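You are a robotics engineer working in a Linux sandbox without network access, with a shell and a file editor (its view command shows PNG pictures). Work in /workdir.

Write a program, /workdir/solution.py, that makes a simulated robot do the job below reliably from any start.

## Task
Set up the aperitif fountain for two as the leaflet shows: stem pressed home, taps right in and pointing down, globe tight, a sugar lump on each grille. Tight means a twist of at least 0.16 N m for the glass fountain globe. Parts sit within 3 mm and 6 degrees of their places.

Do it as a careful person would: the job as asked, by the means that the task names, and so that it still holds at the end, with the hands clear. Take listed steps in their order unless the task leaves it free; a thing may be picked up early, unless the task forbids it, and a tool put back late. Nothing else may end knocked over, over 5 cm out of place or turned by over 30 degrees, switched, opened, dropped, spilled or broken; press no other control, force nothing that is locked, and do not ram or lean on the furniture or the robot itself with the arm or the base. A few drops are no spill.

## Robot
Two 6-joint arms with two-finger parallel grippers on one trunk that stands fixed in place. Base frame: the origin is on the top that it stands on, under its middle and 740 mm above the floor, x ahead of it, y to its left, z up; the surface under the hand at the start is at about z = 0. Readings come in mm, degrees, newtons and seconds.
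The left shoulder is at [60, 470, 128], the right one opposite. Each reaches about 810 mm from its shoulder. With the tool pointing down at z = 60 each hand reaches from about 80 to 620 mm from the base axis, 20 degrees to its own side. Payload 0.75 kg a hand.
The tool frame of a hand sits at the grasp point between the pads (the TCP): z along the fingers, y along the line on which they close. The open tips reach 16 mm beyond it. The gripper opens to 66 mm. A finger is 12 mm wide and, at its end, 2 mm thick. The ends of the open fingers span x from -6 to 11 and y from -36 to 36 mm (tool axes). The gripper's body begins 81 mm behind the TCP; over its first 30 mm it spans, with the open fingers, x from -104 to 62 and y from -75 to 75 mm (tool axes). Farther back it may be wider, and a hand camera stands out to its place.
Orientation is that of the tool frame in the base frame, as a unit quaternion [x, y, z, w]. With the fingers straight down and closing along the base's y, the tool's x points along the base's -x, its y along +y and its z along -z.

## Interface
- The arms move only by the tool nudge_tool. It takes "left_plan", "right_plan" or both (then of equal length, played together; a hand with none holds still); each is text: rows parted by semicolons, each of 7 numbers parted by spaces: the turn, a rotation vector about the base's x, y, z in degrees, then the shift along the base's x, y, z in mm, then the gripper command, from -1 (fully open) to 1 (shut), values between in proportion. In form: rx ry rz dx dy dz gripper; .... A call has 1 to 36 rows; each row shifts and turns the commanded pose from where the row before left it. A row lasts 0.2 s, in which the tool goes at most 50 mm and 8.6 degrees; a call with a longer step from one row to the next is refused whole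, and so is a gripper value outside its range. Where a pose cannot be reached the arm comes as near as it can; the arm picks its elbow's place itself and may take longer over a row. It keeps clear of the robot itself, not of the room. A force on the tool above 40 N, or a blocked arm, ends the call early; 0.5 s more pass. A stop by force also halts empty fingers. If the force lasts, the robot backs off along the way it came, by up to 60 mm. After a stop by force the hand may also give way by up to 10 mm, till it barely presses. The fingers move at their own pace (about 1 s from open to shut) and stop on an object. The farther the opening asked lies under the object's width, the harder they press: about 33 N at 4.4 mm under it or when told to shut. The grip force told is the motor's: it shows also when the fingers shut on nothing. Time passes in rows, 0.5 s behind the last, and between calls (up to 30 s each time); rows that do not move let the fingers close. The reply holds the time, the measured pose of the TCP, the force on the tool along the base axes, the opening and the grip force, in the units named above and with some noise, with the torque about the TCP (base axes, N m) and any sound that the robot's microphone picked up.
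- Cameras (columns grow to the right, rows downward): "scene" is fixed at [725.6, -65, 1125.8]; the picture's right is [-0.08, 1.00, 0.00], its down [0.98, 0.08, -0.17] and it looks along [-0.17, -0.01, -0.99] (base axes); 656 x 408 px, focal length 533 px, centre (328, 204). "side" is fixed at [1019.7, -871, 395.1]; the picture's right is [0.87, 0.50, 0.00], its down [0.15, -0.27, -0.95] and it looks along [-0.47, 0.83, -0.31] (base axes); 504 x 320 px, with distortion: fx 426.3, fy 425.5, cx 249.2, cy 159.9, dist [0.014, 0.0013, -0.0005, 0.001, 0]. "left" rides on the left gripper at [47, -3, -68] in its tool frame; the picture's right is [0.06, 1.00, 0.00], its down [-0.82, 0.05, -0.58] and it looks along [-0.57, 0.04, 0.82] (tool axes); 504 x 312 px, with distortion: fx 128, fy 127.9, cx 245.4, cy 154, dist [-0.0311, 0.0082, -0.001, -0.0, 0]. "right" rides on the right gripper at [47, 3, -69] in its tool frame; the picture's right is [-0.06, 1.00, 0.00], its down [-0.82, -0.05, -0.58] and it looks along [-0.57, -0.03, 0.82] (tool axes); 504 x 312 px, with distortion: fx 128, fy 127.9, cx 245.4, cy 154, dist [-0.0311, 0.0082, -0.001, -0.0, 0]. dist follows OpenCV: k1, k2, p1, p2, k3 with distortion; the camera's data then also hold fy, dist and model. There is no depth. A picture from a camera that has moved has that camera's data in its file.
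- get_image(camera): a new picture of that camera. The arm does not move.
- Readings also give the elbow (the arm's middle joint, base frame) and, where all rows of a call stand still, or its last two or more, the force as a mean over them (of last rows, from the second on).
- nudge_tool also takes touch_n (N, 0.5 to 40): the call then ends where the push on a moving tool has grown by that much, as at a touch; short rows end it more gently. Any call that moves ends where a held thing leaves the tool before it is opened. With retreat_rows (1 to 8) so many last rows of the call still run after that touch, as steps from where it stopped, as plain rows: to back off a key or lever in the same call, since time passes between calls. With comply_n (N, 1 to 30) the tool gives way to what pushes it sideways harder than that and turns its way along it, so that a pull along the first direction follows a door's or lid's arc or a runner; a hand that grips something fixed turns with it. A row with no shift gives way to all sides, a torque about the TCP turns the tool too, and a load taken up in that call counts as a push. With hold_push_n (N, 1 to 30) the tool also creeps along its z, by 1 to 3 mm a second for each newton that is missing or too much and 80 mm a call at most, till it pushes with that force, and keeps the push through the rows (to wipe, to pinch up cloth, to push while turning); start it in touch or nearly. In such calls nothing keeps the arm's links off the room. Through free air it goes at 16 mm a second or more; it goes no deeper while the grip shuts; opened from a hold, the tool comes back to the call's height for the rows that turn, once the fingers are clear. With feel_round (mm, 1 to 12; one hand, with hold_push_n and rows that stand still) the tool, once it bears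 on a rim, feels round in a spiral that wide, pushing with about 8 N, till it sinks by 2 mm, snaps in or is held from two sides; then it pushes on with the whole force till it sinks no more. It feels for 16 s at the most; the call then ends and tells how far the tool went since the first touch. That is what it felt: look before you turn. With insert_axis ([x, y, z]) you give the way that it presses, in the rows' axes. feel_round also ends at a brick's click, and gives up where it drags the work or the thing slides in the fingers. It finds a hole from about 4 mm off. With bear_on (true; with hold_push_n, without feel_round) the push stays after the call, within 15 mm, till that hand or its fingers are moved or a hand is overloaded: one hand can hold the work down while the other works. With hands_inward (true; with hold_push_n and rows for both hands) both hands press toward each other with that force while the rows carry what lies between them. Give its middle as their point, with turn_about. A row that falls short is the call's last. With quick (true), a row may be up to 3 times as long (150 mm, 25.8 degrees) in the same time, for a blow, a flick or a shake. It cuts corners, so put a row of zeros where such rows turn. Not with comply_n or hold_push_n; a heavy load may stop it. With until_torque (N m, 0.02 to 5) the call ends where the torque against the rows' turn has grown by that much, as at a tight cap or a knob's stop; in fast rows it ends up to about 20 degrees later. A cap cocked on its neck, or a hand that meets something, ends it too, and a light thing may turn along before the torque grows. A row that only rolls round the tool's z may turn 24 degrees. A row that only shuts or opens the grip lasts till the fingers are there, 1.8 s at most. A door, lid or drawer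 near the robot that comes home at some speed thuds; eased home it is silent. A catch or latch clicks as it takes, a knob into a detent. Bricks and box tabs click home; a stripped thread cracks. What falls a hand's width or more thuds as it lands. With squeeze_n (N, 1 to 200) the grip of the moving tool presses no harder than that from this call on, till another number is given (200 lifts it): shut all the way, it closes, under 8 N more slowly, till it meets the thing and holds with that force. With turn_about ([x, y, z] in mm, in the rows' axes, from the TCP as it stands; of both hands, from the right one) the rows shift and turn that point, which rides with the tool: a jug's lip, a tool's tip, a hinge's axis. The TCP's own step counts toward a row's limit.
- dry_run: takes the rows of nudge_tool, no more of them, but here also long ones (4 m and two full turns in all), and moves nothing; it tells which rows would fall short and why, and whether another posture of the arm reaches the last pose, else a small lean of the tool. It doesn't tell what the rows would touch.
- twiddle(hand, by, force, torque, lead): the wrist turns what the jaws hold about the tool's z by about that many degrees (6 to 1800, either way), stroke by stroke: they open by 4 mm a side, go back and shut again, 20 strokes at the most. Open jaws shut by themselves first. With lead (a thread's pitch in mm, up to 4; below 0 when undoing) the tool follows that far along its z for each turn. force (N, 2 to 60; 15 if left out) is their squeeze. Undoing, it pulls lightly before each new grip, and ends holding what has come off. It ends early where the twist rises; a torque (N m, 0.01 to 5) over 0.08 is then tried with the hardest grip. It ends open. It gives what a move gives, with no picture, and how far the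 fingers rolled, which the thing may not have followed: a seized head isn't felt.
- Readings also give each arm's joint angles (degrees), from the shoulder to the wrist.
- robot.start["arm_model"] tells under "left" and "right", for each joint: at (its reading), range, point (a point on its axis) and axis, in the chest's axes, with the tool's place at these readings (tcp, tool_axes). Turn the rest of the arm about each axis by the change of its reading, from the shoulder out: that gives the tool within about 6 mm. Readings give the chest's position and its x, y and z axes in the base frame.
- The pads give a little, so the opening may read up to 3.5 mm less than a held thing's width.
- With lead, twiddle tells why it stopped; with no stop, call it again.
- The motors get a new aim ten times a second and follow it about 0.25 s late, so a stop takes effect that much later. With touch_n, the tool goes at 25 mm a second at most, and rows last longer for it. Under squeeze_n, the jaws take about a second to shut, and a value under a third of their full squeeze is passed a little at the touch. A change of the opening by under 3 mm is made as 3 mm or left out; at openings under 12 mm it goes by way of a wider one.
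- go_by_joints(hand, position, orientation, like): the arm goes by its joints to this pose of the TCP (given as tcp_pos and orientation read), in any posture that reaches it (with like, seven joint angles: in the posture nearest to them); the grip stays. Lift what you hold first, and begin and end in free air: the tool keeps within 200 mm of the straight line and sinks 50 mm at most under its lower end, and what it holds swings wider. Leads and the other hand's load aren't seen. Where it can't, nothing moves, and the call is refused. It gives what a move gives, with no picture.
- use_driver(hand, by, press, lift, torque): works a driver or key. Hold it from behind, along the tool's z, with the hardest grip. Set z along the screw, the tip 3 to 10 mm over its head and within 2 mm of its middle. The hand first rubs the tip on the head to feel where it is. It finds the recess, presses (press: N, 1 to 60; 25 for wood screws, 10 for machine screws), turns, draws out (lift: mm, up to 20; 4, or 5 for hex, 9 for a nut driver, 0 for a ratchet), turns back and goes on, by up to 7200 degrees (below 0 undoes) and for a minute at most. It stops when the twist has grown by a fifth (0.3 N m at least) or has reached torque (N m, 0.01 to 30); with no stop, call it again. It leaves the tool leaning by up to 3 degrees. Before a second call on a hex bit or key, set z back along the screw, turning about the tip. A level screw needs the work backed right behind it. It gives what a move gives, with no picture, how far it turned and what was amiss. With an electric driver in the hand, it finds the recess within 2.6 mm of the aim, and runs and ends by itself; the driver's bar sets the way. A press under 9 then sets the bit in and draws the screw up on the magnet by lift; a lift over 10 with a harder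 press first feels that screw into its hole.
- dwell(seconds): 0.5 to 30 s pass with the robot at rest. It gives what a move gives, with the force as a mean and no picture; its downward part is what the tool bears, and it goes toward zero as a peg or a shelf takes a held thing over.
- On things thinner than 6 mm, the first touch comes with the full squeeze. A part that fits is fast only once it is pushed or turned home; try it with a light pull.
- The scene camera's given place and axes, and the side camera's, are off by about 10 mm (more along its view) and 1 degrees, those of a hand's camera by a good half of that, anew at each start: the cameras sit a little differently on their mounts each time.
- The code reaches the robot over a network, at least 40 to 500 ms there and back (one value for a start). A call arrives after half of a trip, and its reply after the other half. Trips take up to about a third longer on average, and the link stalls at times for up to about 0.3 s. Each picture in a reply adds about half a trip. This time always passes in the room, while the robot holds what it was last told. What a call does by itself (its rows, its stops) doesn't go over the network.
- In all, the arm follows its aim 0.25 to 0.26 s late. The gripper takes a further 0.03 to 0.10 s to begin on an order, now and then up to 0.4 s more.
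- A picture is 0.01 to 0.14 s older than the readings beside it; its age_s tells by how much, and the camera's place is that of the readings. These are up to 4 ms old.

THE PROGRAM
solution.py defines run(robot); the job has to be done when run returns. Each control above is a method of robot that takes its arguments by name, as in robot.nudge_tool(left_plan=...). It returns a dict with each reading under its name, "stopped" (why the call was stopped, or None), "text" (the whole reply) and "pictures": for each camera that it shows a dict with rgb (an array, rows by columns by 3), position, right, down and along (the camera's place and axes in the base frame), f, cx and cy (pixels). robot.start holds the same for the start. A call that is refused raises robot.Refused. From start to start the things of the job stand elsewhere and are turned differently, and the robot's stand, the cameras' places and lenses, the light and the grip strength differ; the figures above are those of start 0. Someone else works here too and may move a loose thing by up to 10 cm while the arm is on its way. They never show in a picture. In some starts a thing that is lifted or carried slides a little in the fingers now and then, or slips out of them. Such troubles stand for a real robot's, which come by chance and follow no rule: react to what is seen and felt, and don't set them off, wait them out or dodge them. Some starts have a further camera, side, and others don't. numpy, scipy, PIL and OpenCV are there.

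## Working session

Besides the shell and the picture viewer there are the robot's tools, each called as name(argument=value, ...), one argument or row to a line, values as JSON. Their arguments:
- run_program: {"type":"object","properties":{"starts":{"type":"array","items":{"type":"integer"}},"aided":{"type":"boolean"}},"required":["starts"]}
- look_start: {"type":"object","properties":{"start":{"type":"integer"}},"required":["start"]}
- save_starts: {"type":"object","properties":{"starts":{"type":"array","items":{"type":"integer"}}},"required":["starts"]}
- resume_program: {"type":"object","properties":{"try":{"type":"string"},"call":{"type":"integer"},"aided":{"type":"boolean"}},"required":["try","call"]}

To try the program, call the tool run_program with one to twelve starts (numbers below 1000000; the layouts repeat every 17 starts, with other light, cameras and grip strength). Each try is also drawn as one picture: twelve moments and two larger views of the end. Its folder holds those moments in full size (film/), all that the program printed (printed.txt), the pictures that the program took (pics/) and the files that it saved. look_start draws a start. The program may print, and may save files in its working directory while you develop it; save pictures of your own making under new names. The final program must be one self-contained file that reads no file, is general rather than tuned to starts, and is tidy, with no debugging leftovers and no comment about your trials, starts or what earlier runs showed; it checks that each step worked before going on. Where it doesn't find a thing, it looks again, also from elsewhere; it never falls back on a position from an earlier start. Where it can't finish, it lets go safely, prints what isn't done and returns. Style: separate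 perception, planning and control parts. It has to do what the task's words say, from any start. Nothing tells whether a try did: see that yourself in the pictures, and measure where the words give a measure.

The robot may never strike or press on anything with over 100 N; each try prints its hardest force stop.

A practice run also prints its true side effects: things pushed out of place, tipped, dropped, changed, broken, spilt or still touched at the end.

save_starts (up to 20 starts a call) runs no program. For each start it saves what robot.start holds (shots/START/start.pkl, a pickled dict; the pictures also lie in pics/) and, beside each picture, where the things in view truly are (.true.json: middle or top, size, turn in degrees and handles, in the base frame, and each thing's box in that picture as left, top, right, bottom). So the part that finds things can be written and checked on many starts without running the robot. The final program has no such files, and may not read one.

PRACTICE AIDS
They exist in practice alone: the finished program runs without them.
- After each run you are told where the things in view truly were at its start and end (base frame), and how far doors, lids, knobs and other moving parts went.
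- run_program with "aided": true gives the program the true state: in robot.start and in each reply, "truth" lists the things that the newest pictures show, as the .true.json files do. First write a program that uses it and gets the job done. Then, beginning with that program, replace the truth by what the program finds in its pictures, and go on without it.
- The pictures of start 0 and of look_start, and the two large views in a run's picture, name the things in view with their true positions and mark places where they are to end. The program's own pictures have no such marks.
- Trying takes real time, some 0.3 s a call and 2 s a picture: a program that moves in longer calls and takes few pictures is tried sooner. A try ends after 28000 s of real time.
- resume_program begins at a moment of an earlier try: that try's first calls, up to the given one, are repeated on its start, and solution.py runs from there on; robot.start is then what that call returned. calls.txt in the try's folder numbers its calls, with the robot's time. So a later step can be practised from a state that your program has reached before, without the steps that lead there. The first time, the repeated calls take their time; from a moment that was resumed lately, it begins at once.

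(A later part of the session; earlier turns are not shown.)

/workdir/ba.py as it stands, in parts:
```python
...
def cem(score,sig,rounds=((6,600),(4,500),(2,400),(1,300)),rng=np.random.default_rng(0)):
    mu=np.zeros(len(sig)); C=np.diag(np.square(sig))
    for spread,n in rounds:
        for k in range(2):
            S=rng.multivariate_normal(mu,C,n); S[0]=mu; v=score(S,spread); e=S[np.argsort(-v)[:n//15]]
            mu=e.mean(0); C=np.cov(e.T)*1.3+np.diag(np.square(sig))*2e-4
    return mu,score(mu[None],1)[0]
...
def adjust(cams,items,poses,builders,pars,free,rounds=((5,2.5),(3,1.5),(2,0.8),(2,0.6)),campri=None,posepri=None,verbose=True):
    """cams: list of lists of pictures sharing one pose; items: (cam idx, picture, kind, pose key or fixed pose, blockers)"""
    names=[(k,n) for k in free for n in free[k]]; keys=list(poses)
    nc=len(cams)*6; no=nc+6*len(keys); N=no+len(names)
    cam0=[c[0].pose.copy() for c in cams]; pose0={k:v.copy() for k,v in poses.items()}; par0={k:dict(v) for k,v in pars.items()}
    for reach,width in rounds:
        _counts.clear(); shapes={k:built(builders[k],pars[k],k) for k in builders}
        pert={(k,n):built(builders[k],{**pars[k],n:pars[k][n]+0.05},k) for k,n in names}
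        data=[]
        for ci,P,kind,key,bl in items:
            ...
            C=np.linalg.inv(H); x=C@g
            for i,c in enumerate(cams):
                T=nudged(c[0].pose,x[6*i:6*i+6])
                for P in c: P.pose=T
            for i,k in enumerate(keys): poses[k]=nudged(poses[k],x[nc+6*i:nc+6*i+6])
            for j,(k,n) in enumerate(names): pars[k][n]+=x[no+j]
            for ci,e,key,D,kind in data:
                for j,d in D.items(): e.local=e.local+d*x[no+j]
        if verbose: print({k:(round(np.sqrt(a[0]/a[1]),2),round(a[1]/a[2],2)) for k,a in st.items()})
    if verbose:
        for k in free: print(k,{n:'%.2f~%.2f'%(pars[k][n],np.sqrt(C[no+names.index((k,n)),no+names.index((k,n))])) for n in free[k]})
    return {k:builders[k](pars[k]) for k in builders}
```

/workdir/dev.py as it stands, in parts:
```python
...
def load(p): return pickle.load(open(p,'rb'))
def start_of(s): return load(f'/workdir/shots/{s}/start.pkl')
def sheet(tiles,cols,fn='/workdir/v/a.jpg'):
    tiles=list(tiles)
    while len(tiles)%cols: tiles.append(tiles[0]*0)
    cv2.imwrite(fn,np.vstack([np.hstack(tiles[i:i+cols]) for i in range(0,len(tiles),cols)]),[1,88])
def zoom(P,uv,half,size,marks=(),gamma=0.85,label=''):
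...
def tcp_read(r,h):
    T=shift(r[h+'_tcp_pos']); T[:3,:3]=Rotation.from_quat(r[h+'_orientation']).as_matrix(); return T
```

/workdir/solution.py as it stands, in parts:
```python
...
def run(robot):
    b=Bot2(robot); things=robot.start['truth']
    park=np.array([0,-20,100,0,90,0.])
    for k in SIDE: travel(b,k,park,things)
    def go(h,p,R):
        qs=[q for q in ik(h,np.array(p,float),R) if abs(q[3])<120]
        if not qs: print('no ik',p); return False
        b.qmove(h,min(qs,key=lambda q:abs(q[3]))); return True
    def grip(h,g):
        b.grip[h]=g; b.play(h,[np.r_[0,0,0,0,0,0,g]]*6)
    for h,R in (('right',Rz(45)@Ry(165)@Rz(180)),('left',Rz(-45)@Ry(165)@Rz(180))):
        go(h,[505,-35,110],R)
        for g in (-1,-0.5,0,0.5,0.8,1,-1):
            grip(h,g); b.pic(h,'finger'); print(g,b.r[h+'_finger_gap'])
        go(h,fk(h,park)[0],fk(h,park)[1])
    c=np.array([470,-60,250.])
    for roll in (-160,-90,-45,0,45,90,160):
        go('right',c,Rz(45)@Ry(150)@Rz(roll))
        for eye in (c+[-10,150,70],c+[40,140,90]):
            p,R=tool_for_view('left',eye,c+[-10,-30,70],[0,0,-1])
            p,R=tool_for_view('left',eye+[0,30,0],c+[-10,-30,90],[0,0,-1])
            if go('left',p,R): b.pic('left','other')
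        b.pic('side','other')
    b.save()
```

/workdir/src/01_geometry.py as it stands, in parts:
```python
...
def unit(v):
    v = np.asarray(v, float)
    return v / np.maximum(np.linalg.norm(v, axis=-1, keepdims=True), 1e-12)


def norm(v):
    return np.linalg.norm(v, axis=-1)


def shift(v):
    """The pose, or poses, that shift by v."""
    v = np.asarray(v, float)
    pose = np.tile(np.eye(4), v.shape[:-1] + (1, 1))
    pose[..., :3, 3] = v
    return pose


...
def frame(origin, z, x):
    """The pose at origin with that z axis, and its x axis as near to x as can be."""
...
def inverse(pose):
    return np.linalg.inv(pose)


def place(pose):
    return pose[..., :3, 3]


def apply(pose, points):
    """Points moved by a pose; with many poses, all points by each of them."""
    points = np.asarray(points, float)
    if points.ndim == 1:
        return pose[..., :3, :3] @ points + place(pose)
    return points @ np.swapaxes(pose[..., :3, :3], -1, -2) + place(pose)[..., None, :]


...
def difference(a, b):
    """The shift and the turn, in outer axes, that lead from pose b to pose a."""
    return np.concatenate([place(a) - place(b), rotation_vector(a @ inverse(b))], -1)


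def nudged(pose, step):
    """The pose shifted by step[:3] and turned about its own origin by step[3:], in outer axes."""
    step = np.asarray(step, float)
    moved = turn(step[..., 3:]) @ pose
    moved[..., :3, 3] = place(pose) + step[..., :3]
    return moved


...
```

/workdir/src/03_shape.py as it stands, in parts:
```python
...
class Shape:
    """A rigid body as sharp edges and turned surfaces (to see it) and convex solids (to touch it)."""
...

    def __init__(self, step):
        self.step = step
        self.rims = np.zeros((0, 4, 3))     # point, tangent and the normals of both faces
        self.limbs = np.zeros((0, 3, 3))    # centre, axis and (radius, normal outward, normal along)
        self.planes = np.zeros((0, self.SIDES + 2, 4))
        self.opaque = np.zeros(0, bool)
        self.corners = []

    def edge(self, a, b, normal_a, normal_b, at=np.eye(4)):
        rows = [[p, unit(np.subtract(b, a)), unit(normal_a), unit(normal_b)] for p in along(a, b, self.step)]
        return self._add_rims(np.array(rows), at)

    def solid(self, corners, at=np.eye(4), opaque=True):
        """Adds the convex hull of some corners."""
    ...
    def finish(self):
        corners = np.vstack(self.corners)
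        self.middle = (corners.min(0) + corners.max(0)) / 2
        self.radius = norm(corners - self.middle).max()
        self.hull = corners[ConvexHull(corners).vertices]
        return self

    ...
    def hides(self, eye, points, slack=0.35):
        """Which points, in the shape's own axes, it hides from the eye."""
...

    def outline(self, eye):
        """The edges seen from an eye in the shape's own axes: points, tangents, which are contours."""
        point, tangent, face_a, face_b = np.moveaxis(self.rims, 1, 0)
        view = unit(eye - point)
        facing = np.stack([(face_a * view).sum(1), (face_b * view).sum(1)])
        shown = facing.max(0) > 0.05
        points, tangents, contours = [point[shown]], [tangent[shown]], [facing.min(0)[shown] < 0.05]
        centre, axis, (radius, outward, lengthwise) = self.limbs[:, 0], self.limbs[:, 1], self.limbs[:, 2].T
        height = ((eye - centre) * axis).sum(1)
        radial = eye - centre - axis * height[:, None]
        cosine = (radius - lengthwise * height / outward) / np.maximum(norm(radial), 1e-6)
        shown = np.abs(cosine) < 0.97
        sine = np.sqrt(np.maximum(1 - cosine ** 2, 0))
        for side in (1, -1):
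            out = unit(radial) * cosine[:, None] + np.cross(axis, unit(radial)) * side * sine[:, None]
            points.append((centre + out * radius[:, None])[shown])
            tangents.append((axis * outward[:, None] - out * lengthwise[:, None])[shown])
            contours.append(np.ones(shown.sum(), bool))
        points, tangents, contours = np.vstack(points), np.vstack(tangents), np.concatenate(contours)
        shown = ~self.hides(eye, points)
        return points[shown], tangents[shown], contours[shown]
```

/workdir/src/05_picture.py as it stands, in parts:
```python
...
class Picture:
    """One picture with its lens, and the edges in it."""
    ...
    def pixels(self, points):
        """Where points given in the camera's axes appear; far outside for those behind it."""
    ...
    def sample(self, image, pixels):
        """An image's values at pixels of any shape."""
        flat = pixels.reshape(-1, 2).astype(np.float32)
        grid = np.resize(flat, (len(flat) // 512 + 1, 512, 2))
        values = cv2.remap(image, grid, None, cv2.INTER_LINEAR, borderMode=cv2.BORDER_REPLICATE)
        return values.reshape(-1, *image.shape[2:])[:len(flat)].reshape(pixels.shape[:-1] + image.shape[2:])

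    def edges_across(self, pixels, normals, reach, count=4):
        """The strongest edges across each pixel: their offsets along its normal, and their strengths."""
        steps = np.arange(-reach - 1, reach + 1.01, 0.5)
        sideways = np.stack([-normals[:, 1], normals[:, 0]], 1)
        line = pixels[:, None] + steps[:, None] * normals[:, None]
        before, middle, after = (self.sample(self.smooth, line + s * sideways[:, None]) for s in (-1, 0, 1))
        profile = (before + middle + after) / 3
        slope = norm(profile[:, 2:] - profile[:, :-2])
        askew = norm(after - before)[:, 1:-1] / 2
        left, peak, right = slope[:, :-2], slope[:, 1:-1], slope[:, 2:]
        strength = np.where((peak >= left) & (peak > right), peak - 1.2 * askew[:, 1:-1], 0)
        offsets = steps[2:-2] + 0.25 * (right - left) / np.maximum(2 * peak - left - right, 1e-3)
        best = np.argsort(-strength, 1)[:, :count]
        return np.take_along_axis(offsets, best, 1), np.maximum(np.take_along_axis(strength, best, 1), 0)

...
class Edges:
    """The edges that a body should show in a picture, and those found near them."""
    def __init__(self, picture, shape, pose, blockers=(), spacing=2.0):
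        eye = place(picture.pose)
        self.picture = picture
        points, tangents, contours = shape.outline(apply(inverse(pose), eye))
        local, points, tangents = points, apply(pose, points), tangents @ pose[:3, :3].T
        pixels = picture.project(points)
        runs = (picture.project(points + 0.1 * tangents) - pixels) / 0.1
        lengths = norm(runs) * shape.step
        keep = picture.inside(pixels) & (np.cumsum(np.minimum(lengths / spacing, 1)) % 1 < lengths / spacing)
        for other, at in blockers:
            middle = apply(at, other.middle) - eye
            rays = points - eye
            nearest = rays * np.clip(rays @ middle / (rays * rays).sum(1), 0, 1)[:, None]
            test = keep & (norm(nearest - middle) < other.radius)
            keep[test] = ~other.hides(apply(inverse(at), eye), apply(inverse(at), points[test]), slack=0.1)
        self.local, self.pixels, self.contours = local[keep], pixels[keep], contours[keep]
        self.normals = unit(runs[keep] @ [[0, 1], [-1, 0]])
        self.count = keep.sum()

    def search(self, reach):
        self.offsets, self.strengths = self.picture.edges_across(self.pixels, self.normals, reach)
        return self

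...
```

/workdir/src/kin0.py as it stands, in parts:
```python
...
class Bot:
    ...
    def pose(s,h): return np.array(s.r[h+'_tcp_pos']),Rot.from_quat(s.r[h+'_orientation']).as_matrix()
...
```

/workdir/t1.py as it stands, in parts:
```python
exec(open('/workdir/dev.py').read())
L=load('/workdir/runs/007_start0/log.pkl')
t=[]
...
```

View /workdir/v/a.jpg

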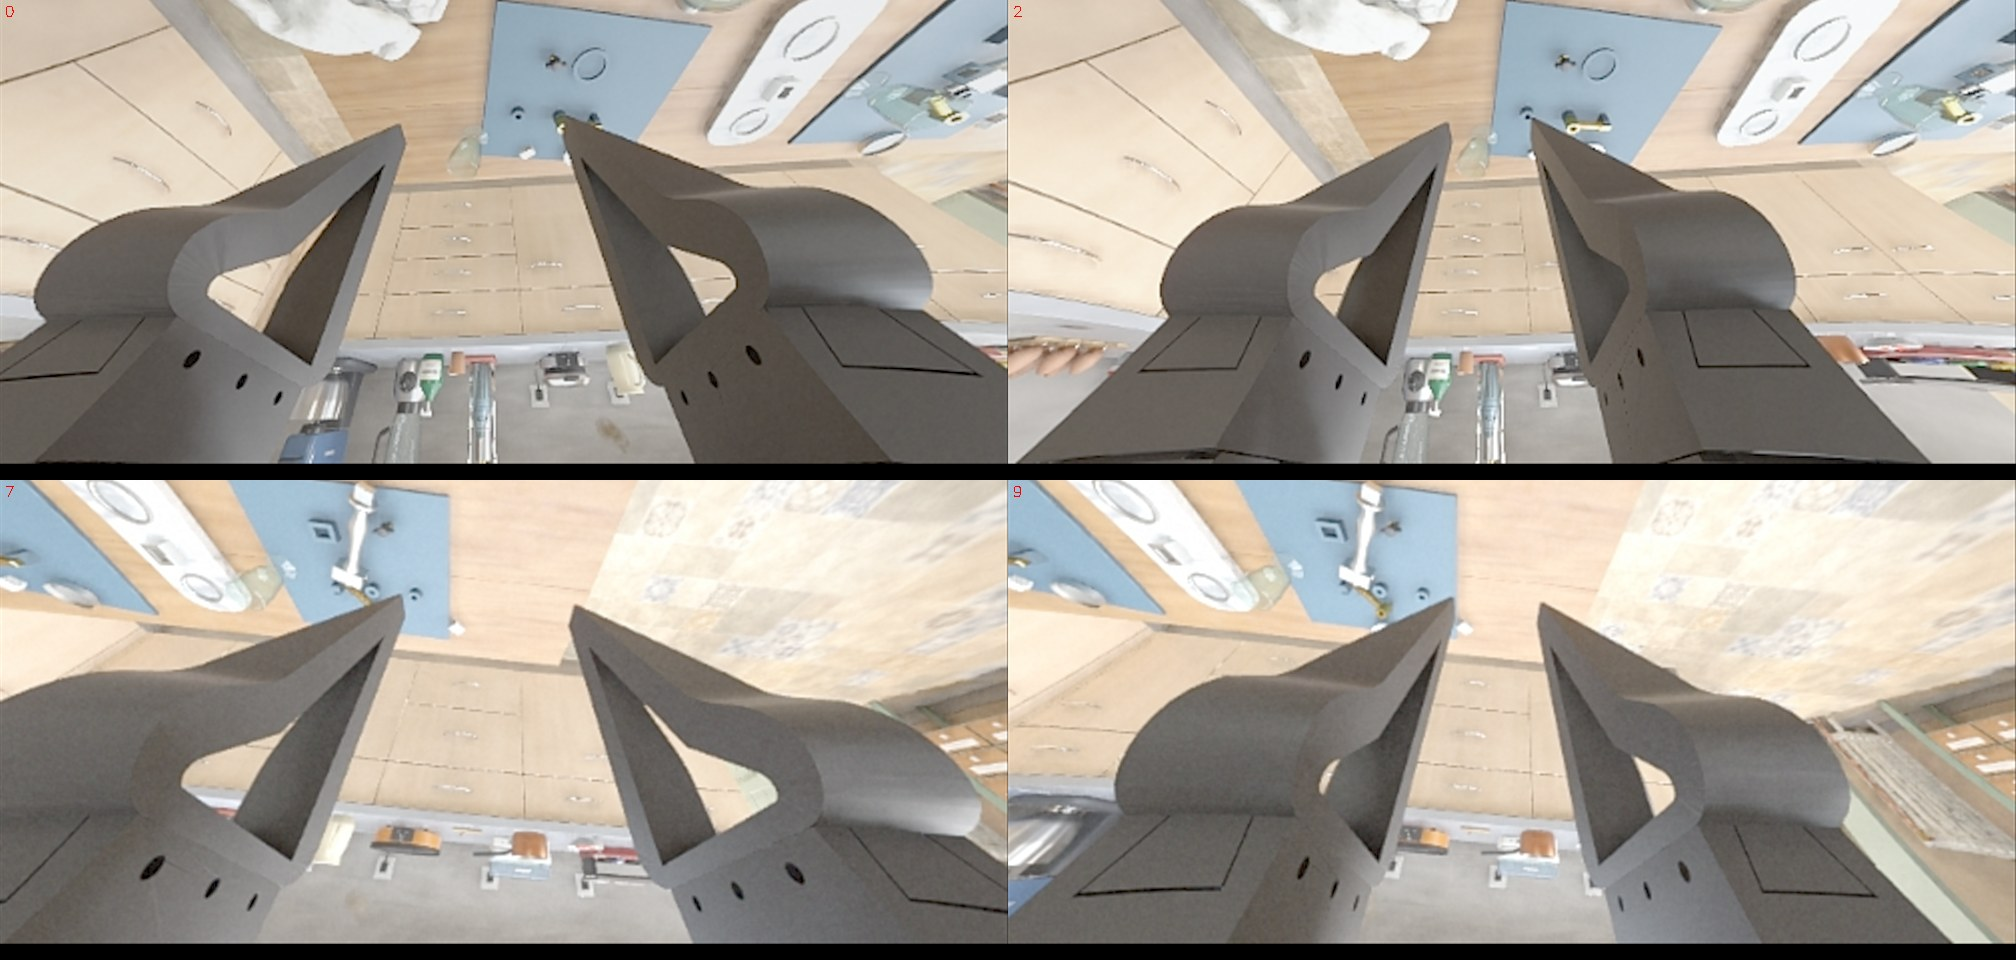

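```bash
cd /workdir; python3 - <<'E'
import re
p='src/03_shape.py'; s=open(p).read()
old=s[s.index('    def outline(self, eye):'):]
new='''    def outline(self, eye):
        """The edges seen from an eye in the shape's own axes: points, tangents, outward directions.

        The outward direction is zero for an edge that is not on the contour.
        """
        point, tangent, face_a, face_b = np.moveaxis(self.rims, 1, 0)
        view = unit(eye - point)
        facing = np.stack([(face_a * view).sum(1), (face_b * view).sum(1)])
        outward = np.where(facing.min(0)[:, None] < 0.05, face_a + face_b, 0)
        rows = [np.stack([point, tangent, outward], 1)[facing.max(0) > 0.05]]
        centre, axis, (radius, across, lengthwise) = self.limbs[:, 0], self.limbs[:, 1], self.limbs[:, 2].T[..., None]
        height = ((eye - centre) * axis).sum(1, keepdims=True)
        radial = eye - centre - axis * height
        cosine = (radius - lengthwise * height / across) / np.maximum(norm(radial), 1e-6)[:, None]
        sine = np.sqrt(np.maximum(1 - cosine ** 2, 0))
        for side in (1, -1):
            out = unit(radial) * cosine + np.cross(axis, unit(radial)) * side * sine
            limb = [centre + out * radius, axis * across - out * lengthwise, out * across + axis * lengthwise]
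            rows.append(np.stack(limb, 1)[np.abs(cosine[:, 0]) < 0.97])
        rows = np.concatenate(rows)
        return np.moveaxis(rows[~self.hides(eye, rows[:, 0])], 1, 0)
'''
s=s.replace(old,new).replace('''    def __init__(self, step):
        self.step = step
''','''    def __init__(self, step, shade=0):
        self.step = step
        self.shade = shade                  # -1: darker than what lies behind it, 1: brighter
''')
open(p,'w').write(s)
p='src/05_picture.py'; s=open(p).read()
s=s.replace('''    def edges_across(self, pixels, normals, reach, count=4):
        """The strongest edges across each pixel: their offsets along its normal, and their strengths."""''','''    def edges_across(self, pixels, normals, shades, reach, count=4):
        """The strongest edges across each pixel: their offsets along its normal, and their strengths.

        Where shade is 1 only edges count that get darker along the normal, where -1 brighter.
        """''')
s=s.replace('''        slope = norm(profile[:, 2:] - profile[:, :-2])
''','''        change = profile[:, 2:] - profile[:, :-2]
        slope = np.where(change.sum(2) * shades[:, None] > 0, 0, norm(change))
''')
s=s.replace('''        points, tangents, contours = shape.outline(apply(inverse(pose), eye))
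        local, points, tangents = points, apply(pose, points), tangents @ pose[:3, :3].T
''','''        local, tangents, outward = shape.outline(apply(inverse(pose), eye))
        points, tangents, outward = apply(pose, local), tangents @ pose[:3, :3].T, outward @ pose[:3, :3].T
        tangents *= np.where((np.cross(points - eye, tangents) * outward).sum(1) < 0, -1, 1)[:, None]
''')
s=s.replace('''        self.local, self.pixels, self.contours = local[keep], pixels[keep], contours[keep]
        self.normals = unit(runs[keep] @ [[0, 1], [-1, 0]])
''','''        self.local, self.pixels, self.contours = local[keep], pixels[keep], outward[keep].any(1)
        self.normals = unit(runs[keep] @ [[0, 1], [-1, 0]])
        self.shades = shape.shade * self.contours
''')
s=s.replace("self.picture.edges_across(self.pixels, self.normals, reach)","self.picture.edges_across(self.pixels, self.normals, self.shades, reach)")
open(p,'w').write(s)
E
cat > fit_finger.py <<'E'
exec(open('/workdir/ba.py').read())
par=dict(tx0=-2.9,tx1=6.5,tz=16,ty=0.3,to=2.0,bx=-22.5,by=8.0,bz=-55,kx=18.3,ko=23.7,kz=-38,cx=17.5,cz=-50.5,cr=10,co=27,fx=-22.6,fy=8.2)
def finger(p):
    S=Shape(1.0,-1); V=lambda *a:np.array(a,float)
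    S.edge(V(p['tx0'],p['ty'],p['tz']),V(p['bx'],p['by'],p['bz']),-Y,-X)
    S.edge(V(p['tx1'],p['to'],p['tz']),V(p['kx'],p['ko'],p['kz']),X,Y+Z)
    S.edge(V(p['tx0'],p['ty'],p['tz']),V(p['tx1'],p['ty'],p['tz']),-Y,Z)
    S.edge(V(p['fx'],p['fy'],-63),V(p['fx'],p['fy'],-76),-Y,-X)
    arc=[V(p['cx']+p['cr']*np.cos(a),p['co'],p['cz']+p['cr']*np.sin(a)) for a in np.radians(np.linspace(-60,20,12))]
    for a,b in zip(arc,arc[1:]): S.edge(a,b,(a+b)/2*[1,0,1]-[p['cx'],0,p['cz']],Y)
    T=frame(V(p['cx'],0,p['cz']),V(0,1,0),X)
    S.limbs=np.array([[apply(T,Z*z),T[:3,2],[p['cr'],1,0]] for z in np.arange(19,26.)])
    S.solid(np.array([[0,0,-300],[1,0,-300],[0,1,-300],[0,0,-301.]]))
    o=S.outline
    def outline(eye):
        if eye[1]>500:
            A=outline((eye-Y*1000)*[1,-1,1])*[1,-1,1]; A[0]+=Y*1000; return A
        A=o(eye); return A[:,~((np.abs(A[1][:,1])>0.99)&(A[0][:,2]<p['cz']))]
    S.outline=outline
    return S.finish()
L=load('/workdir/runs/007_start0/log.pkl'); groups=[]
def mk(h,pic,r):
    P=Picture(h,pic); P.pose=inverse(tcp_read(r,h))@P.pose; P.gap=r[h+'_finger_gap']; return P
groups=[[mk('right',L[i]['pic'],L[i]['r']) for i in range(0,4)],[mk('left',L[i]['pic'],L[i]['r']) for i in range(7,11)]]
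for s in range(1,17):
    d=start_of(s)
    for h in('left','right'): groups.append([mk(h,d['pictures'][h],d)])
given=[g[0].pose.copy() for g in groups]
def poses(P): return shift(Y*P.gap/2),shift(-Y*(P.gap/2+1000))
S=finger(par)
for g in groups:
    P=g[0]; grey=P.rgb.max(2); dark=1/(1+np.exp((grey-85)/10))
    for k in range(2):
        E=[(Edges(P,S,T,(),5),T) for T in poses(P)]
        pts=np.vstack([apply(T,e.local) for e,T in E]); nn=np.vstack([e.normals for e,T in E])
        def score(St,spread):
            uv=P.pixels(apply(inverse(nudged(P.pose,St)),pts)); im=cv2.GaussianBlur(dark,(0,0),spread)
            return (P.sample(im,uv-nn*spread*1.2)-P.sample(im,uv+nn*spread*1.2)).mean(1)
        mu,v=cem(score,[5,5,5,.3,.3,.3] if k==0 else [2,2,2,.3,.3,.3],((8,400),(5,300),(3,300),(2,200))[k*2:]); P.pose=nudged(P.pose,mu)
    print(round(v,2),end=' ')
    for Q in g: Q.pose=P.pose
items=[(i,P,'f',T,[]) for i,g in enumerate(groups) for P in g for T in poses(P)]
pars={'f':par}
for rep in range(3):
    for g,T in zip(groups,given):
        Q=T.copy(); Q[:3,3]=place(g[0].pose)
        for P in g: P.pose=Q
    adjust(groups,items,{},{'f':finger},pars,{'f':[k for k in par if k not in('bz','kz','tz','tx1')]},rounds=((6,3),(3,1.5),(2,0.8),(2,0.6)),campri=[8,8,8,.6,.6,.6])
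    D=np.array([difference(g[0].pose,T) for g,T in zip(groups,given)])
    print(D.mean(0),D.std(0))
print(np.array([np.r_[place(g[0].pose),d] for g,d in zip(groups,D)])[:12])
t=[]; S=finger(par)
for g in groups[:2]+groups[5:7]:
    P=g[0]; t.append(zoom(P,(245,215),200,(800,400),[(Edges(P,S,T).pixels,(0,255,0)) for T in poses(P)],0.7))
sheet(t,2)
E
time python3 fit_finger.py
```

```text
0.37 0.4 0.43 0.42 0.4 0.34 0.42 0.38 0.41 0.34 0.37 0.46 0.34 0.39 0.32 0.42 0.37 0.39 0.44 0.34 0.44 0.35 0.37 0.34 0.37 0.43 0.37 0.44 0.36 0.36 0.35 0.42 0.39 0.31 {'f': (np.float64(0.78), np.float64(0.72))}
{'f': (np.float64(0.39), np.float64(0.71))}
{'f': (np.float64(0.21), np.float64(0.66))}
{'f': (np.float64(0.17), np.float64(0.61))}
f {'tx0': '-1.98~0.11', 'ty': '1.46~0.08', 'to': '9.26~0.30', 'bx': '-26.24~0.30', 'by': '7.92~0.09', 'kx': '18.37~0.17', 'ko': '30.03~0.23', 'cx': '12.46~0.19', 'cz': '-42.61~0.23', 'cr': '11.81~0.09', 'co': '29.87~0.11', 'fx': '-23.30~2.05', 'fy': '6.51~1.15'}
[0.43 0.91 1.17 0.16 0.   0.28] [4.4  4.46 5.2  0.6  0.38 0.88]
{'f': (np.float64(0.67), np.float64(0.76))}
{'f': (np.float64(0.38), np.float64(0.7))}
{'f': (np.float64(0.21), np.float64(0.66))}
{'f': (np.float64(0.16), np.float64(0.64))}
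f {'tx0': '-1.76~0.11', 'ty': '1.29~0.08', 'to': '9.96~0.30', 'bx': '-25.38~0.33', 'by': '7.43~0.10', 'kx': '18.43~0.17', 'ko': '30.58~0.26', 'cx': '12.27~0.21', 'cz': '-41.06~0.25', 'cr': '11.62~0.10', 'co': '30.15~0.15', 'fx': '-23.81~1.66', 'fy': '6.69~0.92'}
[0.4  0.78 1.57 0.14 0.   0.2 ] [4.33 4.23 5.08 0.6  0.4  0.87]
{'f': (np.float64(0.64), np.float64(0.76))}
{'f': (np.float64(0.37), np.float64(0.7))}
{'f': (np.float64(0.21), np.float64(0.65))}
{'f': (np.float64(0.17), np.float64(0.63))}
f {'tx0': '-1.36~0.11', 'ty': '1.02~0.08', 'to': '10.84~0.30', 'bx': '-24.98~0.32', 'by': '7.17~0.09', 'kx': '18.48~0.17', 'ko': '31.28~0.26', 'cx': '12.49~0.21', 'cz': '-39.72~0.24', 'cr': '11.66~0.10', 'co': '29.39~0.15', 'fx': '-23.77~2.45', 'fy': '6.37~1.40'}
[0.4  0.75 2.32 0.13 0.01 0.19] [4.28 4.15 5.1  0.6  0.38 0.85]
[[ 54.85   9.98 -65.88   8.99   5.68   2.57   0.68   1.1    0.43]
 [ 53.58  -0.29 -62.06   7.57   1.4    6.55   0.07   0.81   0.47]
 [ 45.21 -10.18 -61.62  -3.01  -7.56   7.02   0.47  -0.05  -0.31]
 [ 45.82  -1.24 -58.44  -2.85  -4.5   10.    -0.16   0.4   -0.04]
 [ 50.34  -0.22 -68.64   1.93   3.06   0.27   0.76   0.31   1.35]
 [ 51.58   5.73 -65.9    3.57   3.59   3.03   1.3    0.21   1.42]
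 [ 50.53  -4.68 -60.05   3.01  -0.54   8.8   -0.03  -0.37   0.54]
 [ 50.76   4.5  -66.93   3.31   3.06   1.85   1.27   0.1    1.81]
 [ 41.6   -2.5  -64.51  -6.65  -0.29   4.23  -0.84  -0.09   0.09]
 [ 46.78   1.39 -69.82  -1.52  -1.57  -1.2   -0.6   -0.47  -1.03]
 [ 49.89   5.87 -68.76   1.97   9.22   0.18   0.48  -0.07   1.1 ]
 [ 46.98   8.18 -67.18  -0.76   5.99   1.58  -0.45   0.56  -0.43]]
real	0m13.756s
user	0m15.353s
sys	0m0.718s
```

View /workdir/v/a.jpg

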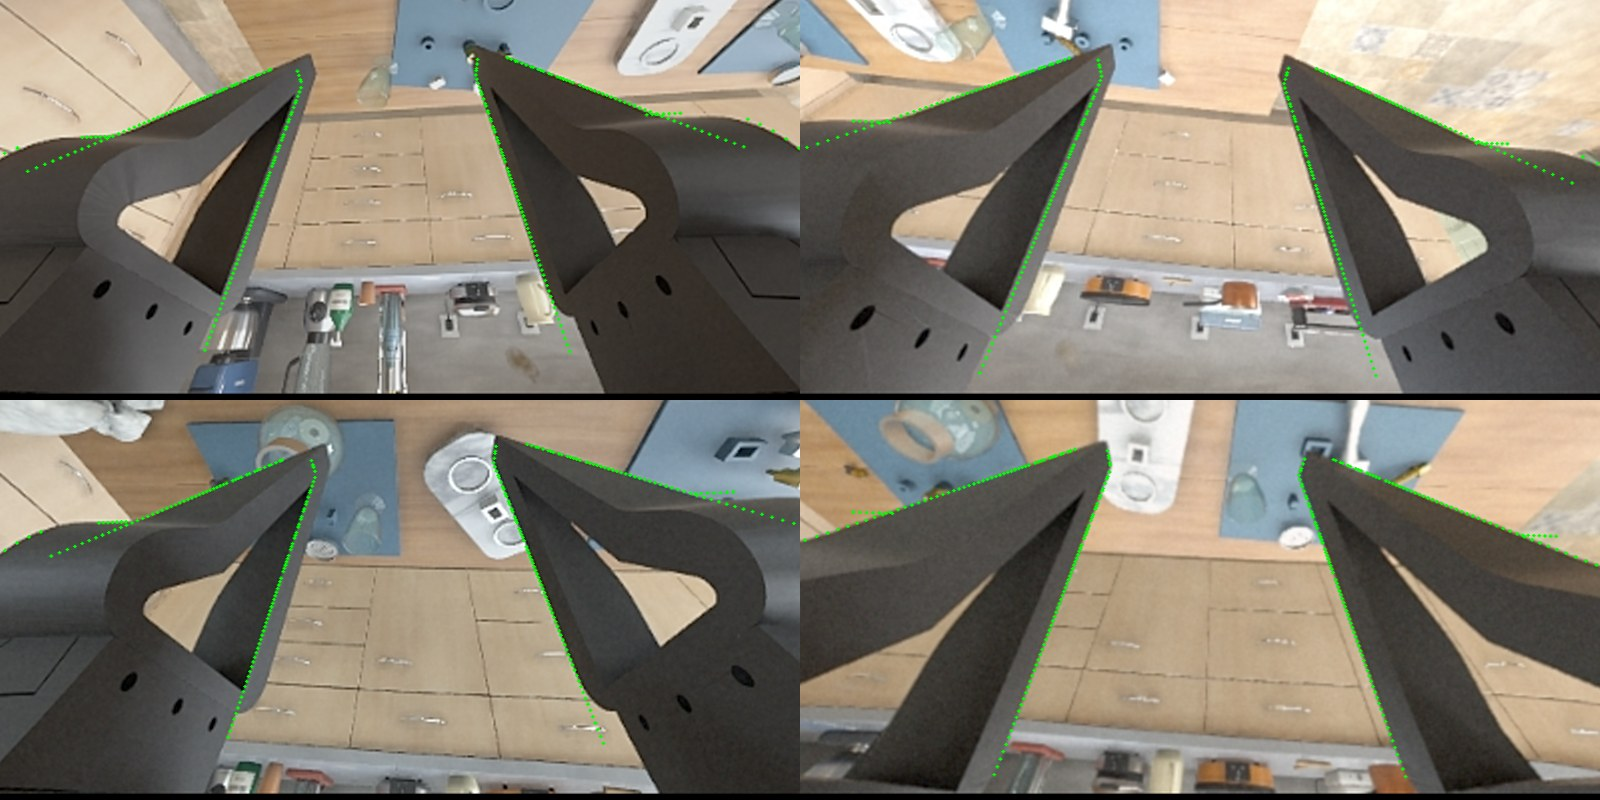

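```bash
cd /workdir; cat > t1.py <<'E'
src=open('/workdir/fit_finger.py').read()
exec(src[:src.index('for g in groups:\n    P=g[0]; grey')])
t=[]
for P in groups[0][0],groups[0][2]:
    P.pose=nudged(P.pose,[11,0,-6.5,0,0,0]); print(place(P.pose),P.gap)
    t.append(zoom(P,(252,215),252,(1512,640),[(Edges(P,S,T).pixels,(0,255,0)) for T in poses(P)],0.6))
sheet(t,1)
E
python3 t1.py
```

```text
[ 56.86   4.3  -74.94] 66.1
[ 56.7    4.14 -75.15] 33.1
```

View /workdir/v/a.jpg

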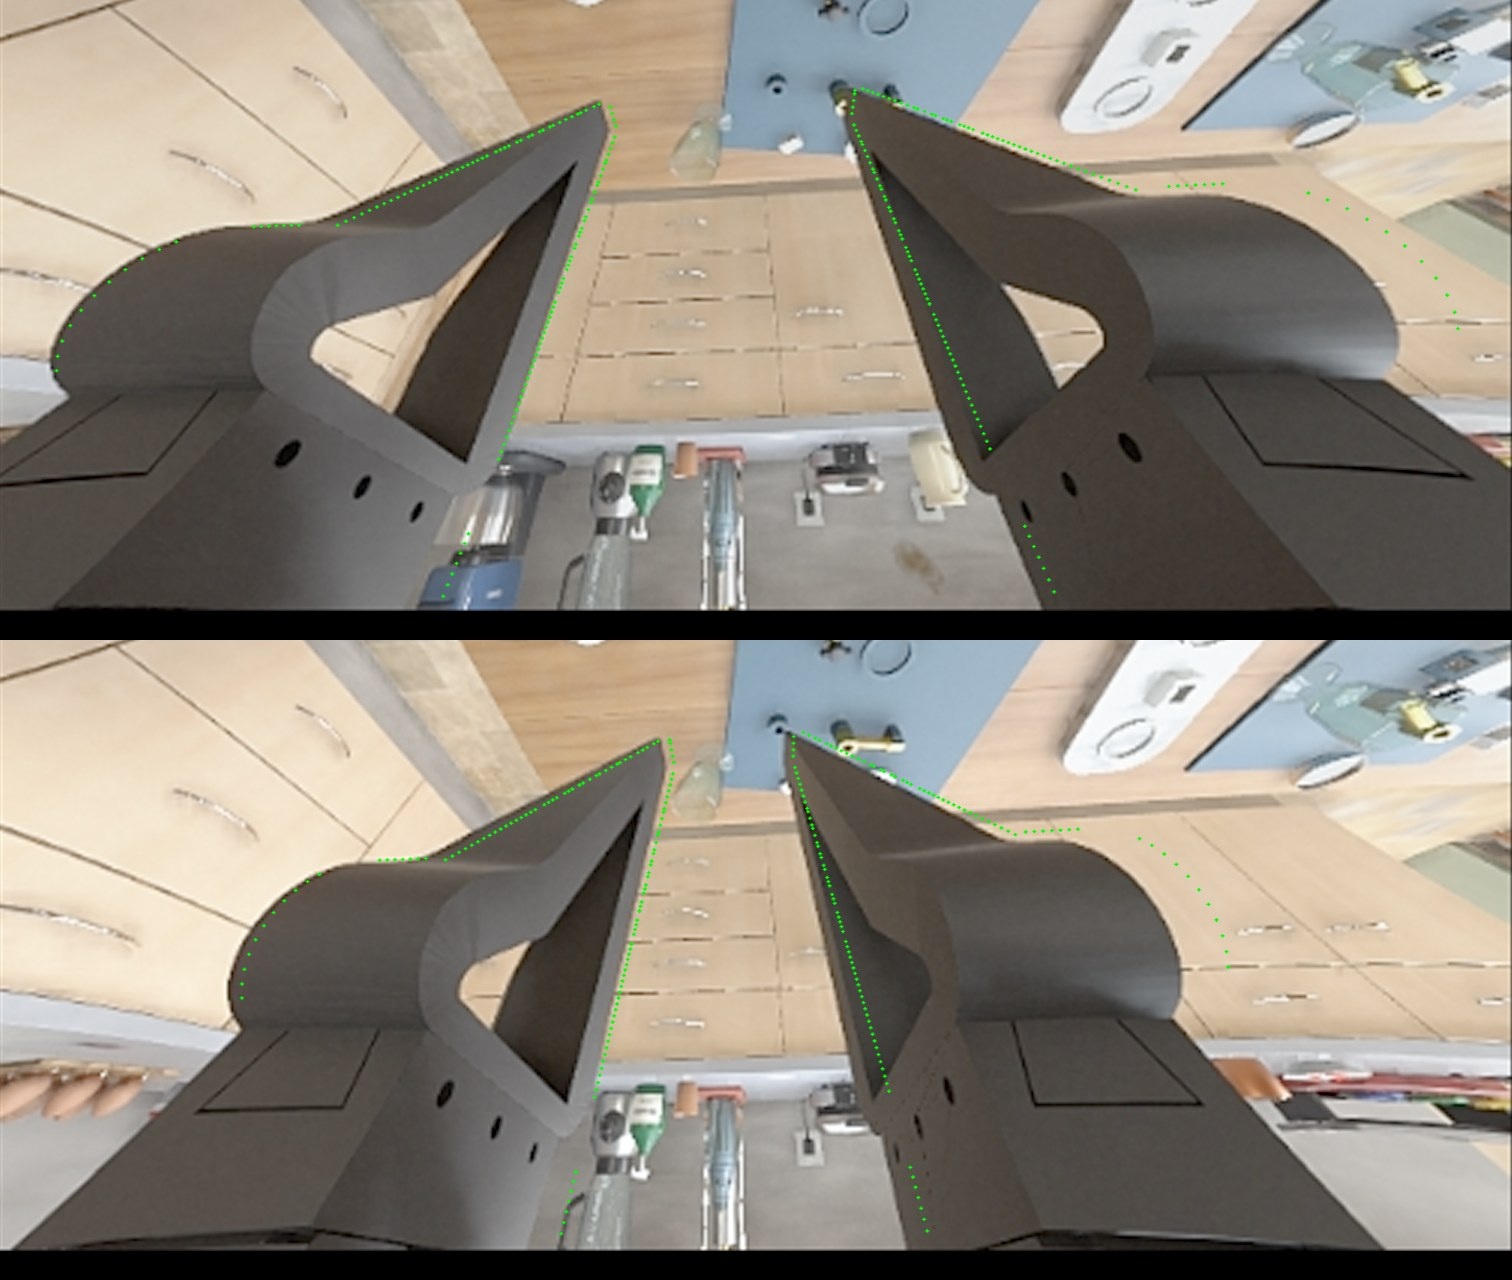

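```bash
cd /workdir; cat > fit_finger.py <<'E'
exec(open('/workdir/ba.py').read())
par=dict(tx0=-2.9,tx1=6.5,tz=16,ty=0.3,to=2.0,bx=-22.5,by=8.0,bz=-55,kx=18.3,ko=23.7,kz=-38,cx=17.5,cz=-50.5,cr=10,co=27,fx=-14,fy=8.2,
 ax=0,ay=2.5,az=-3.3,wx=-18.5,wy=7.7,wz=-56.3,vx=15,vz=-56.3)
def finger(p,window=False):
    S=Shape(1.0,-1); V=lambda *a:np.array(a,float)
    S.edge(V(p['tx0'],p['ty'],p['tz']),V(p['bx'],p['by'],p['bz']),-Y,-X)
    S.edge(V(p['tx1'],p['to'],p['tz']),V(p['kx'],p['ko'],p['kz']),X,Y+Z)
    S.edge(V(p['tx0'],p['ty'],p['tz']),V(p['tx1'],p['ty'],p['tz']),-Y,Z)
    S.edge(V(p['fx'],p['fy'],-65),V(p['fx'],p['fy'],-78),-Y,-X)
    arc=[V(p['cx']+p['cr']*np.cos(a),p['co'],p['cz']+p['cr']*np.sin(a)) for a in np.radians(np.linspace(-60,20,12))]
    for a,b in zip(arc,arc[1:]): S.edge(a,b,(a+b)/2*[1,0,1]-[p['cx'],0,p['cz']],Y)
    if window:
        S.edge(V(p['wx'],p['wy'],p['wz']),V(p['vx'],p['wy'],p['vz']),-Y,-Y)
        S.edge(V(p['wx'],p['wy'],p['wz']),V(p['ax'],p['ay'],p['az']),-Y,-Y)
    T=frame(V(p['cx'],0,p['cz']),V(0,1,0),X)
    S.limbs=np.array([[apply(T,Z*z),T[:3,2],[p['cr'],1,0]] for z in np.arange(19,26.)])
    S.solid(np.array([[0,0,-300],[1,0,-300],[0,1,-300],[0,0,-301.]]))
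    o=S.outline
    def outline(eye):
        if eye[1]>500:
            A=outline((eye-Y*1000)*[1,-1,1])*[1,-1,1]; A[0]+=Y*1000; return A
        A=o(eye); return A[:,~((np.abs(A[1][:,1])>0.99)&(A[0][:,2]<p['cz']))]
    S.outline=outline
    return S.finish()
L=load('/workdir/runs/007_start0/log.pkl'); groups=[]
def mk(h,pic,r):
    P=Picture(h,pic); P.pose=inverse(tcp_read(r,h))@P.pose; P.gap=r[h+'_finger_gap']; return P
groups=[[mk('right',L[i]['pic'],L[i]['r']) for i in range(0,4)],[mk('left',L[i]['pic'],L[i]['r']) for i in range(7,11)]]
for s in range(1,17):
    d=start_of(s)
    for h in('left','right'): groups.append([mk(h,d['pictures'][h],d)])
given=[g[0].pose.copy() for g in groups]
def poses(P): return shift(Y*P.gap/2),shift(-Y*(P.gap/2+1000))
def search(g,S):
    P=g[0]; grey=P.rgb.max(2); dark=1/(1+np.exp((grey-85)/10))
    for k in range(2):
        E=[(Edges(P,S,T,(),5),T) for T in poses(P)]
        pts=np.vstack([apply(T,e.local) for e,T in E]); nn=np.vstack([e.normals for e,T in E])
        def score(St,spread):
            uv=P.pixels(apply(inverse(nudged(P.pose,St)),pts)); im=cv2.GaussianBlur(dark,(0,0),spread)
            return (P.sample(im,uv-nn*spread*1.2)-P.sample(im,uv+nn*spread*1.2)).mean(1)
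        mu,v=cem(score,[5,5,5,.3,.3,.3] if k==0 else [2,2,2,.3,.3,.3],((8,400),(5,300),(3,300),(2,200))[k*2:]); P.pose=nudged(P.pose,mu)
    print(round(v,2),end=' ')
    for Q in g: Q.pose=P.pose
pars={'f':par}; free={'f':[k for k in par if k not in('bz','kz','tz','tx1','az','vx')]}
def fit(gs,window,rounds):
    items=[(i,P,'f',T,[]) for i,g in enumerate(gs) for P in g for T in poses(P)]
    for g,T in zip(gs,given):
        Q=T.copy(); Q[:3,3]=place(g[0].pose)
        for P in g: P.pose=Q
    adjust(gs,items,{},{'f':lambda p:finger(p,window)},pars,free,rounds=rounds,campri=[8,8,8,.6,.6,.6])
    D=np.array([difference(g[0].pose,T) for g,T in zip(gs,given)]); print(D.mean(0),D.std(0)); return D
for P in groups[0]: P.pose=nudged(given[0],[11,2.3,-6.5,0,0,0])
fit(groups[:1],False,((8,4),(6,3),(3,1.5),(2,0.8)))
fit(groups[:1],True,((4,2),(3,1.5),(2,0.8)))
S=finger(par)
for g in groups[1:]: search(g,S)
fit(groups,False,((6,3),(3,1.5),(2,0.8)))
D=fit(groups,True,((4,2),(3,1.5),(2,0.8),(2,0.6)))
D=fit(groups,True,((4,2),(3,1.5),(2,0.8),(2,0.6)))
print(np.array([np.r_[place(g[0].pose),d] for g,d in zip(groups,D)])[:12])
t=[]; S=finger(par,True)
for g in groups[:2]+groups[5:7]:
    P=g[0]; t.append(zoom(P,(245,215),200,(800,400),[(Edges(P,S,T).pixels,(0,255,0)) for T in poses(P)],0.7))
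sheet(t,2)
E
sed -i 's/print({k:(round(np.sqrt(a\[0\]\/a\[1\]),2),round(a\[1\]\/a\[2\],2)) for k,a in st.items()})/print({k:"%.2f %.2f"%(np.sqrt(a[0]\/a[1]),a[1]\/a[2]) for k,a in st.items()})/' ba.py
time python3 fit_finger.py
```

```text
{'f': '0.39 0.94'}
{'f': '0.30 0.94'}
{'f': '0.22 0.91'}
{'f': '0.17 0.85'}
f {'tx0': '-3.20~0.35', 'ty': '-0.08~0.10', 'to': '2.24~0.55', 'bx': '-27.31~0.84', 'by': '6.97~0.11', 'kx': '18.53~0.62', 'ko': '25.57~0.38', 'cx': '16.22~0.64', 'cz': '-49.20~0.43', 'cr': '10.42~0.08', 'co': '26.64~0.10', 'fx': '-19.02~0.86', 'fy': '7.68~0.12', 'ax': '0.00~3.00', 'ay': '2.50~3.00', 'wx': '-18.50~3.00', 'wy': '7.70~3.00', 'wz': '-56.30~3.00', 'vz': '-56.30~3.00'}
[11.46  2.87 -5.01  0.6  -0.57 -0.32] [0. 0. 0. 0. 0. 0.]
{'f': '0.29 0.73'}
{'f': '0.23 0.75'}
{'f': '0.17 0.71'}
f {'tx0': '-3.31~0.35', 'ty': '-0.10~0.10', 'to': '2.00~0.55', 'bx': '-28.15~0.82', 'by': '7.04~0.11', 'kx': '17.91~0.61', 'ko': '25.78~0.38', 'cx': '15.61~0.62', 'cz': '-49.16~0.41', 'cr': '10.43~0.08', 'co': '26.63~0.10', 'fx': '-19.80~0.84', 'fy': '7.69~0.12', 'ax': '0.27~0.53', 'ay': '1.77~0.17', 'wx': '-18.69~0.69', 'wy': '7.32~0.06', 'wz': '-55.80~0.42', 'vz': '-55.63~0.41'}
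[10.7   2.81 -5.24  0.59 -0.18 -0.35] [0. 0. 0. 0. 0. 0.]
0.5 0.56 0.41 0.55 0.61 0.55 0.58 0.56 0.6 0.51 0.61 0.59 0.64 0.47 0.57 0.53 0.52 0.62 0.54 0.6 0.52 0.55 0.53 0.59 0.6 0.57 0.57 0.5 0.55 0.48 0.56 0.57 0.63 {'f': '0.34 0.92'}
{'f': '0.22 0.90'}
{'f': '0.16 0.85'}
f {'tx0': '-3.24~0.09', 'ty': '-0.10~0.05', 'to': '2.14~0.24', 'bx': '-28.83~0.23', 'by': '7.08~0.05', 'kx': '17.53~0.14', 'ko': '25.70~0.13', 'cx': '15.12~0.16', 'cz': '-48.99~0.15', 'cr': '10.37~0.04', 'co': '26.73~0.07', 'fx': '-20.50~0.24', 'fy': '7.73~0.09', 'ax': '0.27~3.00', 'ay': '1.77~3.00', 'wx': '-18.69~3.00', 'wy': '7.32~3.00', 'wz': '-55.80~3.00', 'vz': '-55.63~3.00'}
[-1.6  -0.42  0.68 -0.01  0.   -0.17] [5.29 3.37 6.15 0.44 0.31 0.35]
{'f': '0.26 0.71'}
{'f': '0.23 0.72'}
{'f': '0.17 0.67'}
{'f': '0.15 0.64'}
f {'tx0': '-3.28~0.08', 'ty': '-0.07~0.05', 'to': '2.08~0.20', 'bx': '-28.71~0.21', 'by': '7.01~0.05', 'kx': '17.50~0.13', 'ko': '25.69~0.13', 'cx': '15.22~0.15', 'cz': '-49.01~0.13', 'cr': '10.27~0.04', 'co': '26.66~0.07', 'fx': '-20.42~0.23', 'fy': '7.68~0.09', 'ax': '-0.23~0.15', 'ay': '1.94~0.07', 'wx': '-19.19~0.16', 'wy': '7.30~0.04', 'wz': '-55.35~0.13', 'vz': '-55.40~0.13'}
[-1.61 -0.38  0.6   0.    0.01 -0.16] [5.29 3.35 6.16 0.43 0.32 0.32]
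{'f': '0.26 0.72'}
{'f': '0.23 0.72'}
{'f': '0.17 0.67'}
{'f': '0.15 0.65'}
f {'tx0': '-3.28~0.08', 'ty': '-0.06~0.05', 'to': '2.08~0.20', 'bx': '-28.69~0.20', 'by': '7.01~0.05', 'kx': '17.50~0.13', 'ko': '25.70~0.13', 'cx': '15.23~0.15', 'cz': '-49.03~0.13', 'cr': '10.27~0.04', 'co': '26.66~0.07', 'fx': '-20.41~0.23', 'fy': '7.67~0.09', 'ax': '-0.23~0.15', 'ay': '1.94~0.07', 'wx': '-19.18~0.16', 'wy': '7.29~0.04', 'wz': '-55.36~0.13', 'vz': '-55.42~0.13'}
[-1.61 -0.37  0.59  0.01  0.01 -0.16] [5.29 3.35 6.17 0.43 0.33 0.33]
[[ 55.79   7.12 -73.84   9.94   2.82  -5.4    0.59   0.27  -0.34]
 [ 54.05  -3.38 -69.99   8.04  -1.69  -1.37  -0.29   0.1   -0.53]
 [ 41.52 -10.95 -59.15  -6.7   -8.34   9.49   0.09   0.06  -0.87]
 [ 42.24  -1.41 -56.18  -6.43  -4.67  12.26  -0.24   0.45  -0.14]
 [ 49.86  -5.76 -75.47   1.45  -2.48  -6.57   0.15   0.22  -0.27]
 [ 51.89  -0.06 -73.35   3.88  -2.2   -4.42   0.46  -0.19  -0.31]
 [ 46.79  -4.99 -58.53  -0.72  -0.84  10.33  -0.1   -0.41   0.29]
 [ 50.97  -0.98 -75.01   3.52  -2.42  -6.23   0.63  -0.1    0.19]
 [ 38.1   -2.53 -60.77 -10.15  -0.32   7.97  -0.83   0.14   0.02]
 [ 46.28   6.42 -76.35  -2.03   3.45  -7.73  -0.15  -0.47   0.29]
 [ 50.47   1.   -77.55   2.56   4.34  -8.61   0.06  -0.28  -0.25]
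 [ 43.35   8.87 -64.63  -4.39   6.68   4.13  -0.15   0.64   0.01]]
real	0m18.690s
user	0m20.474s
sys	0m0.695s
```

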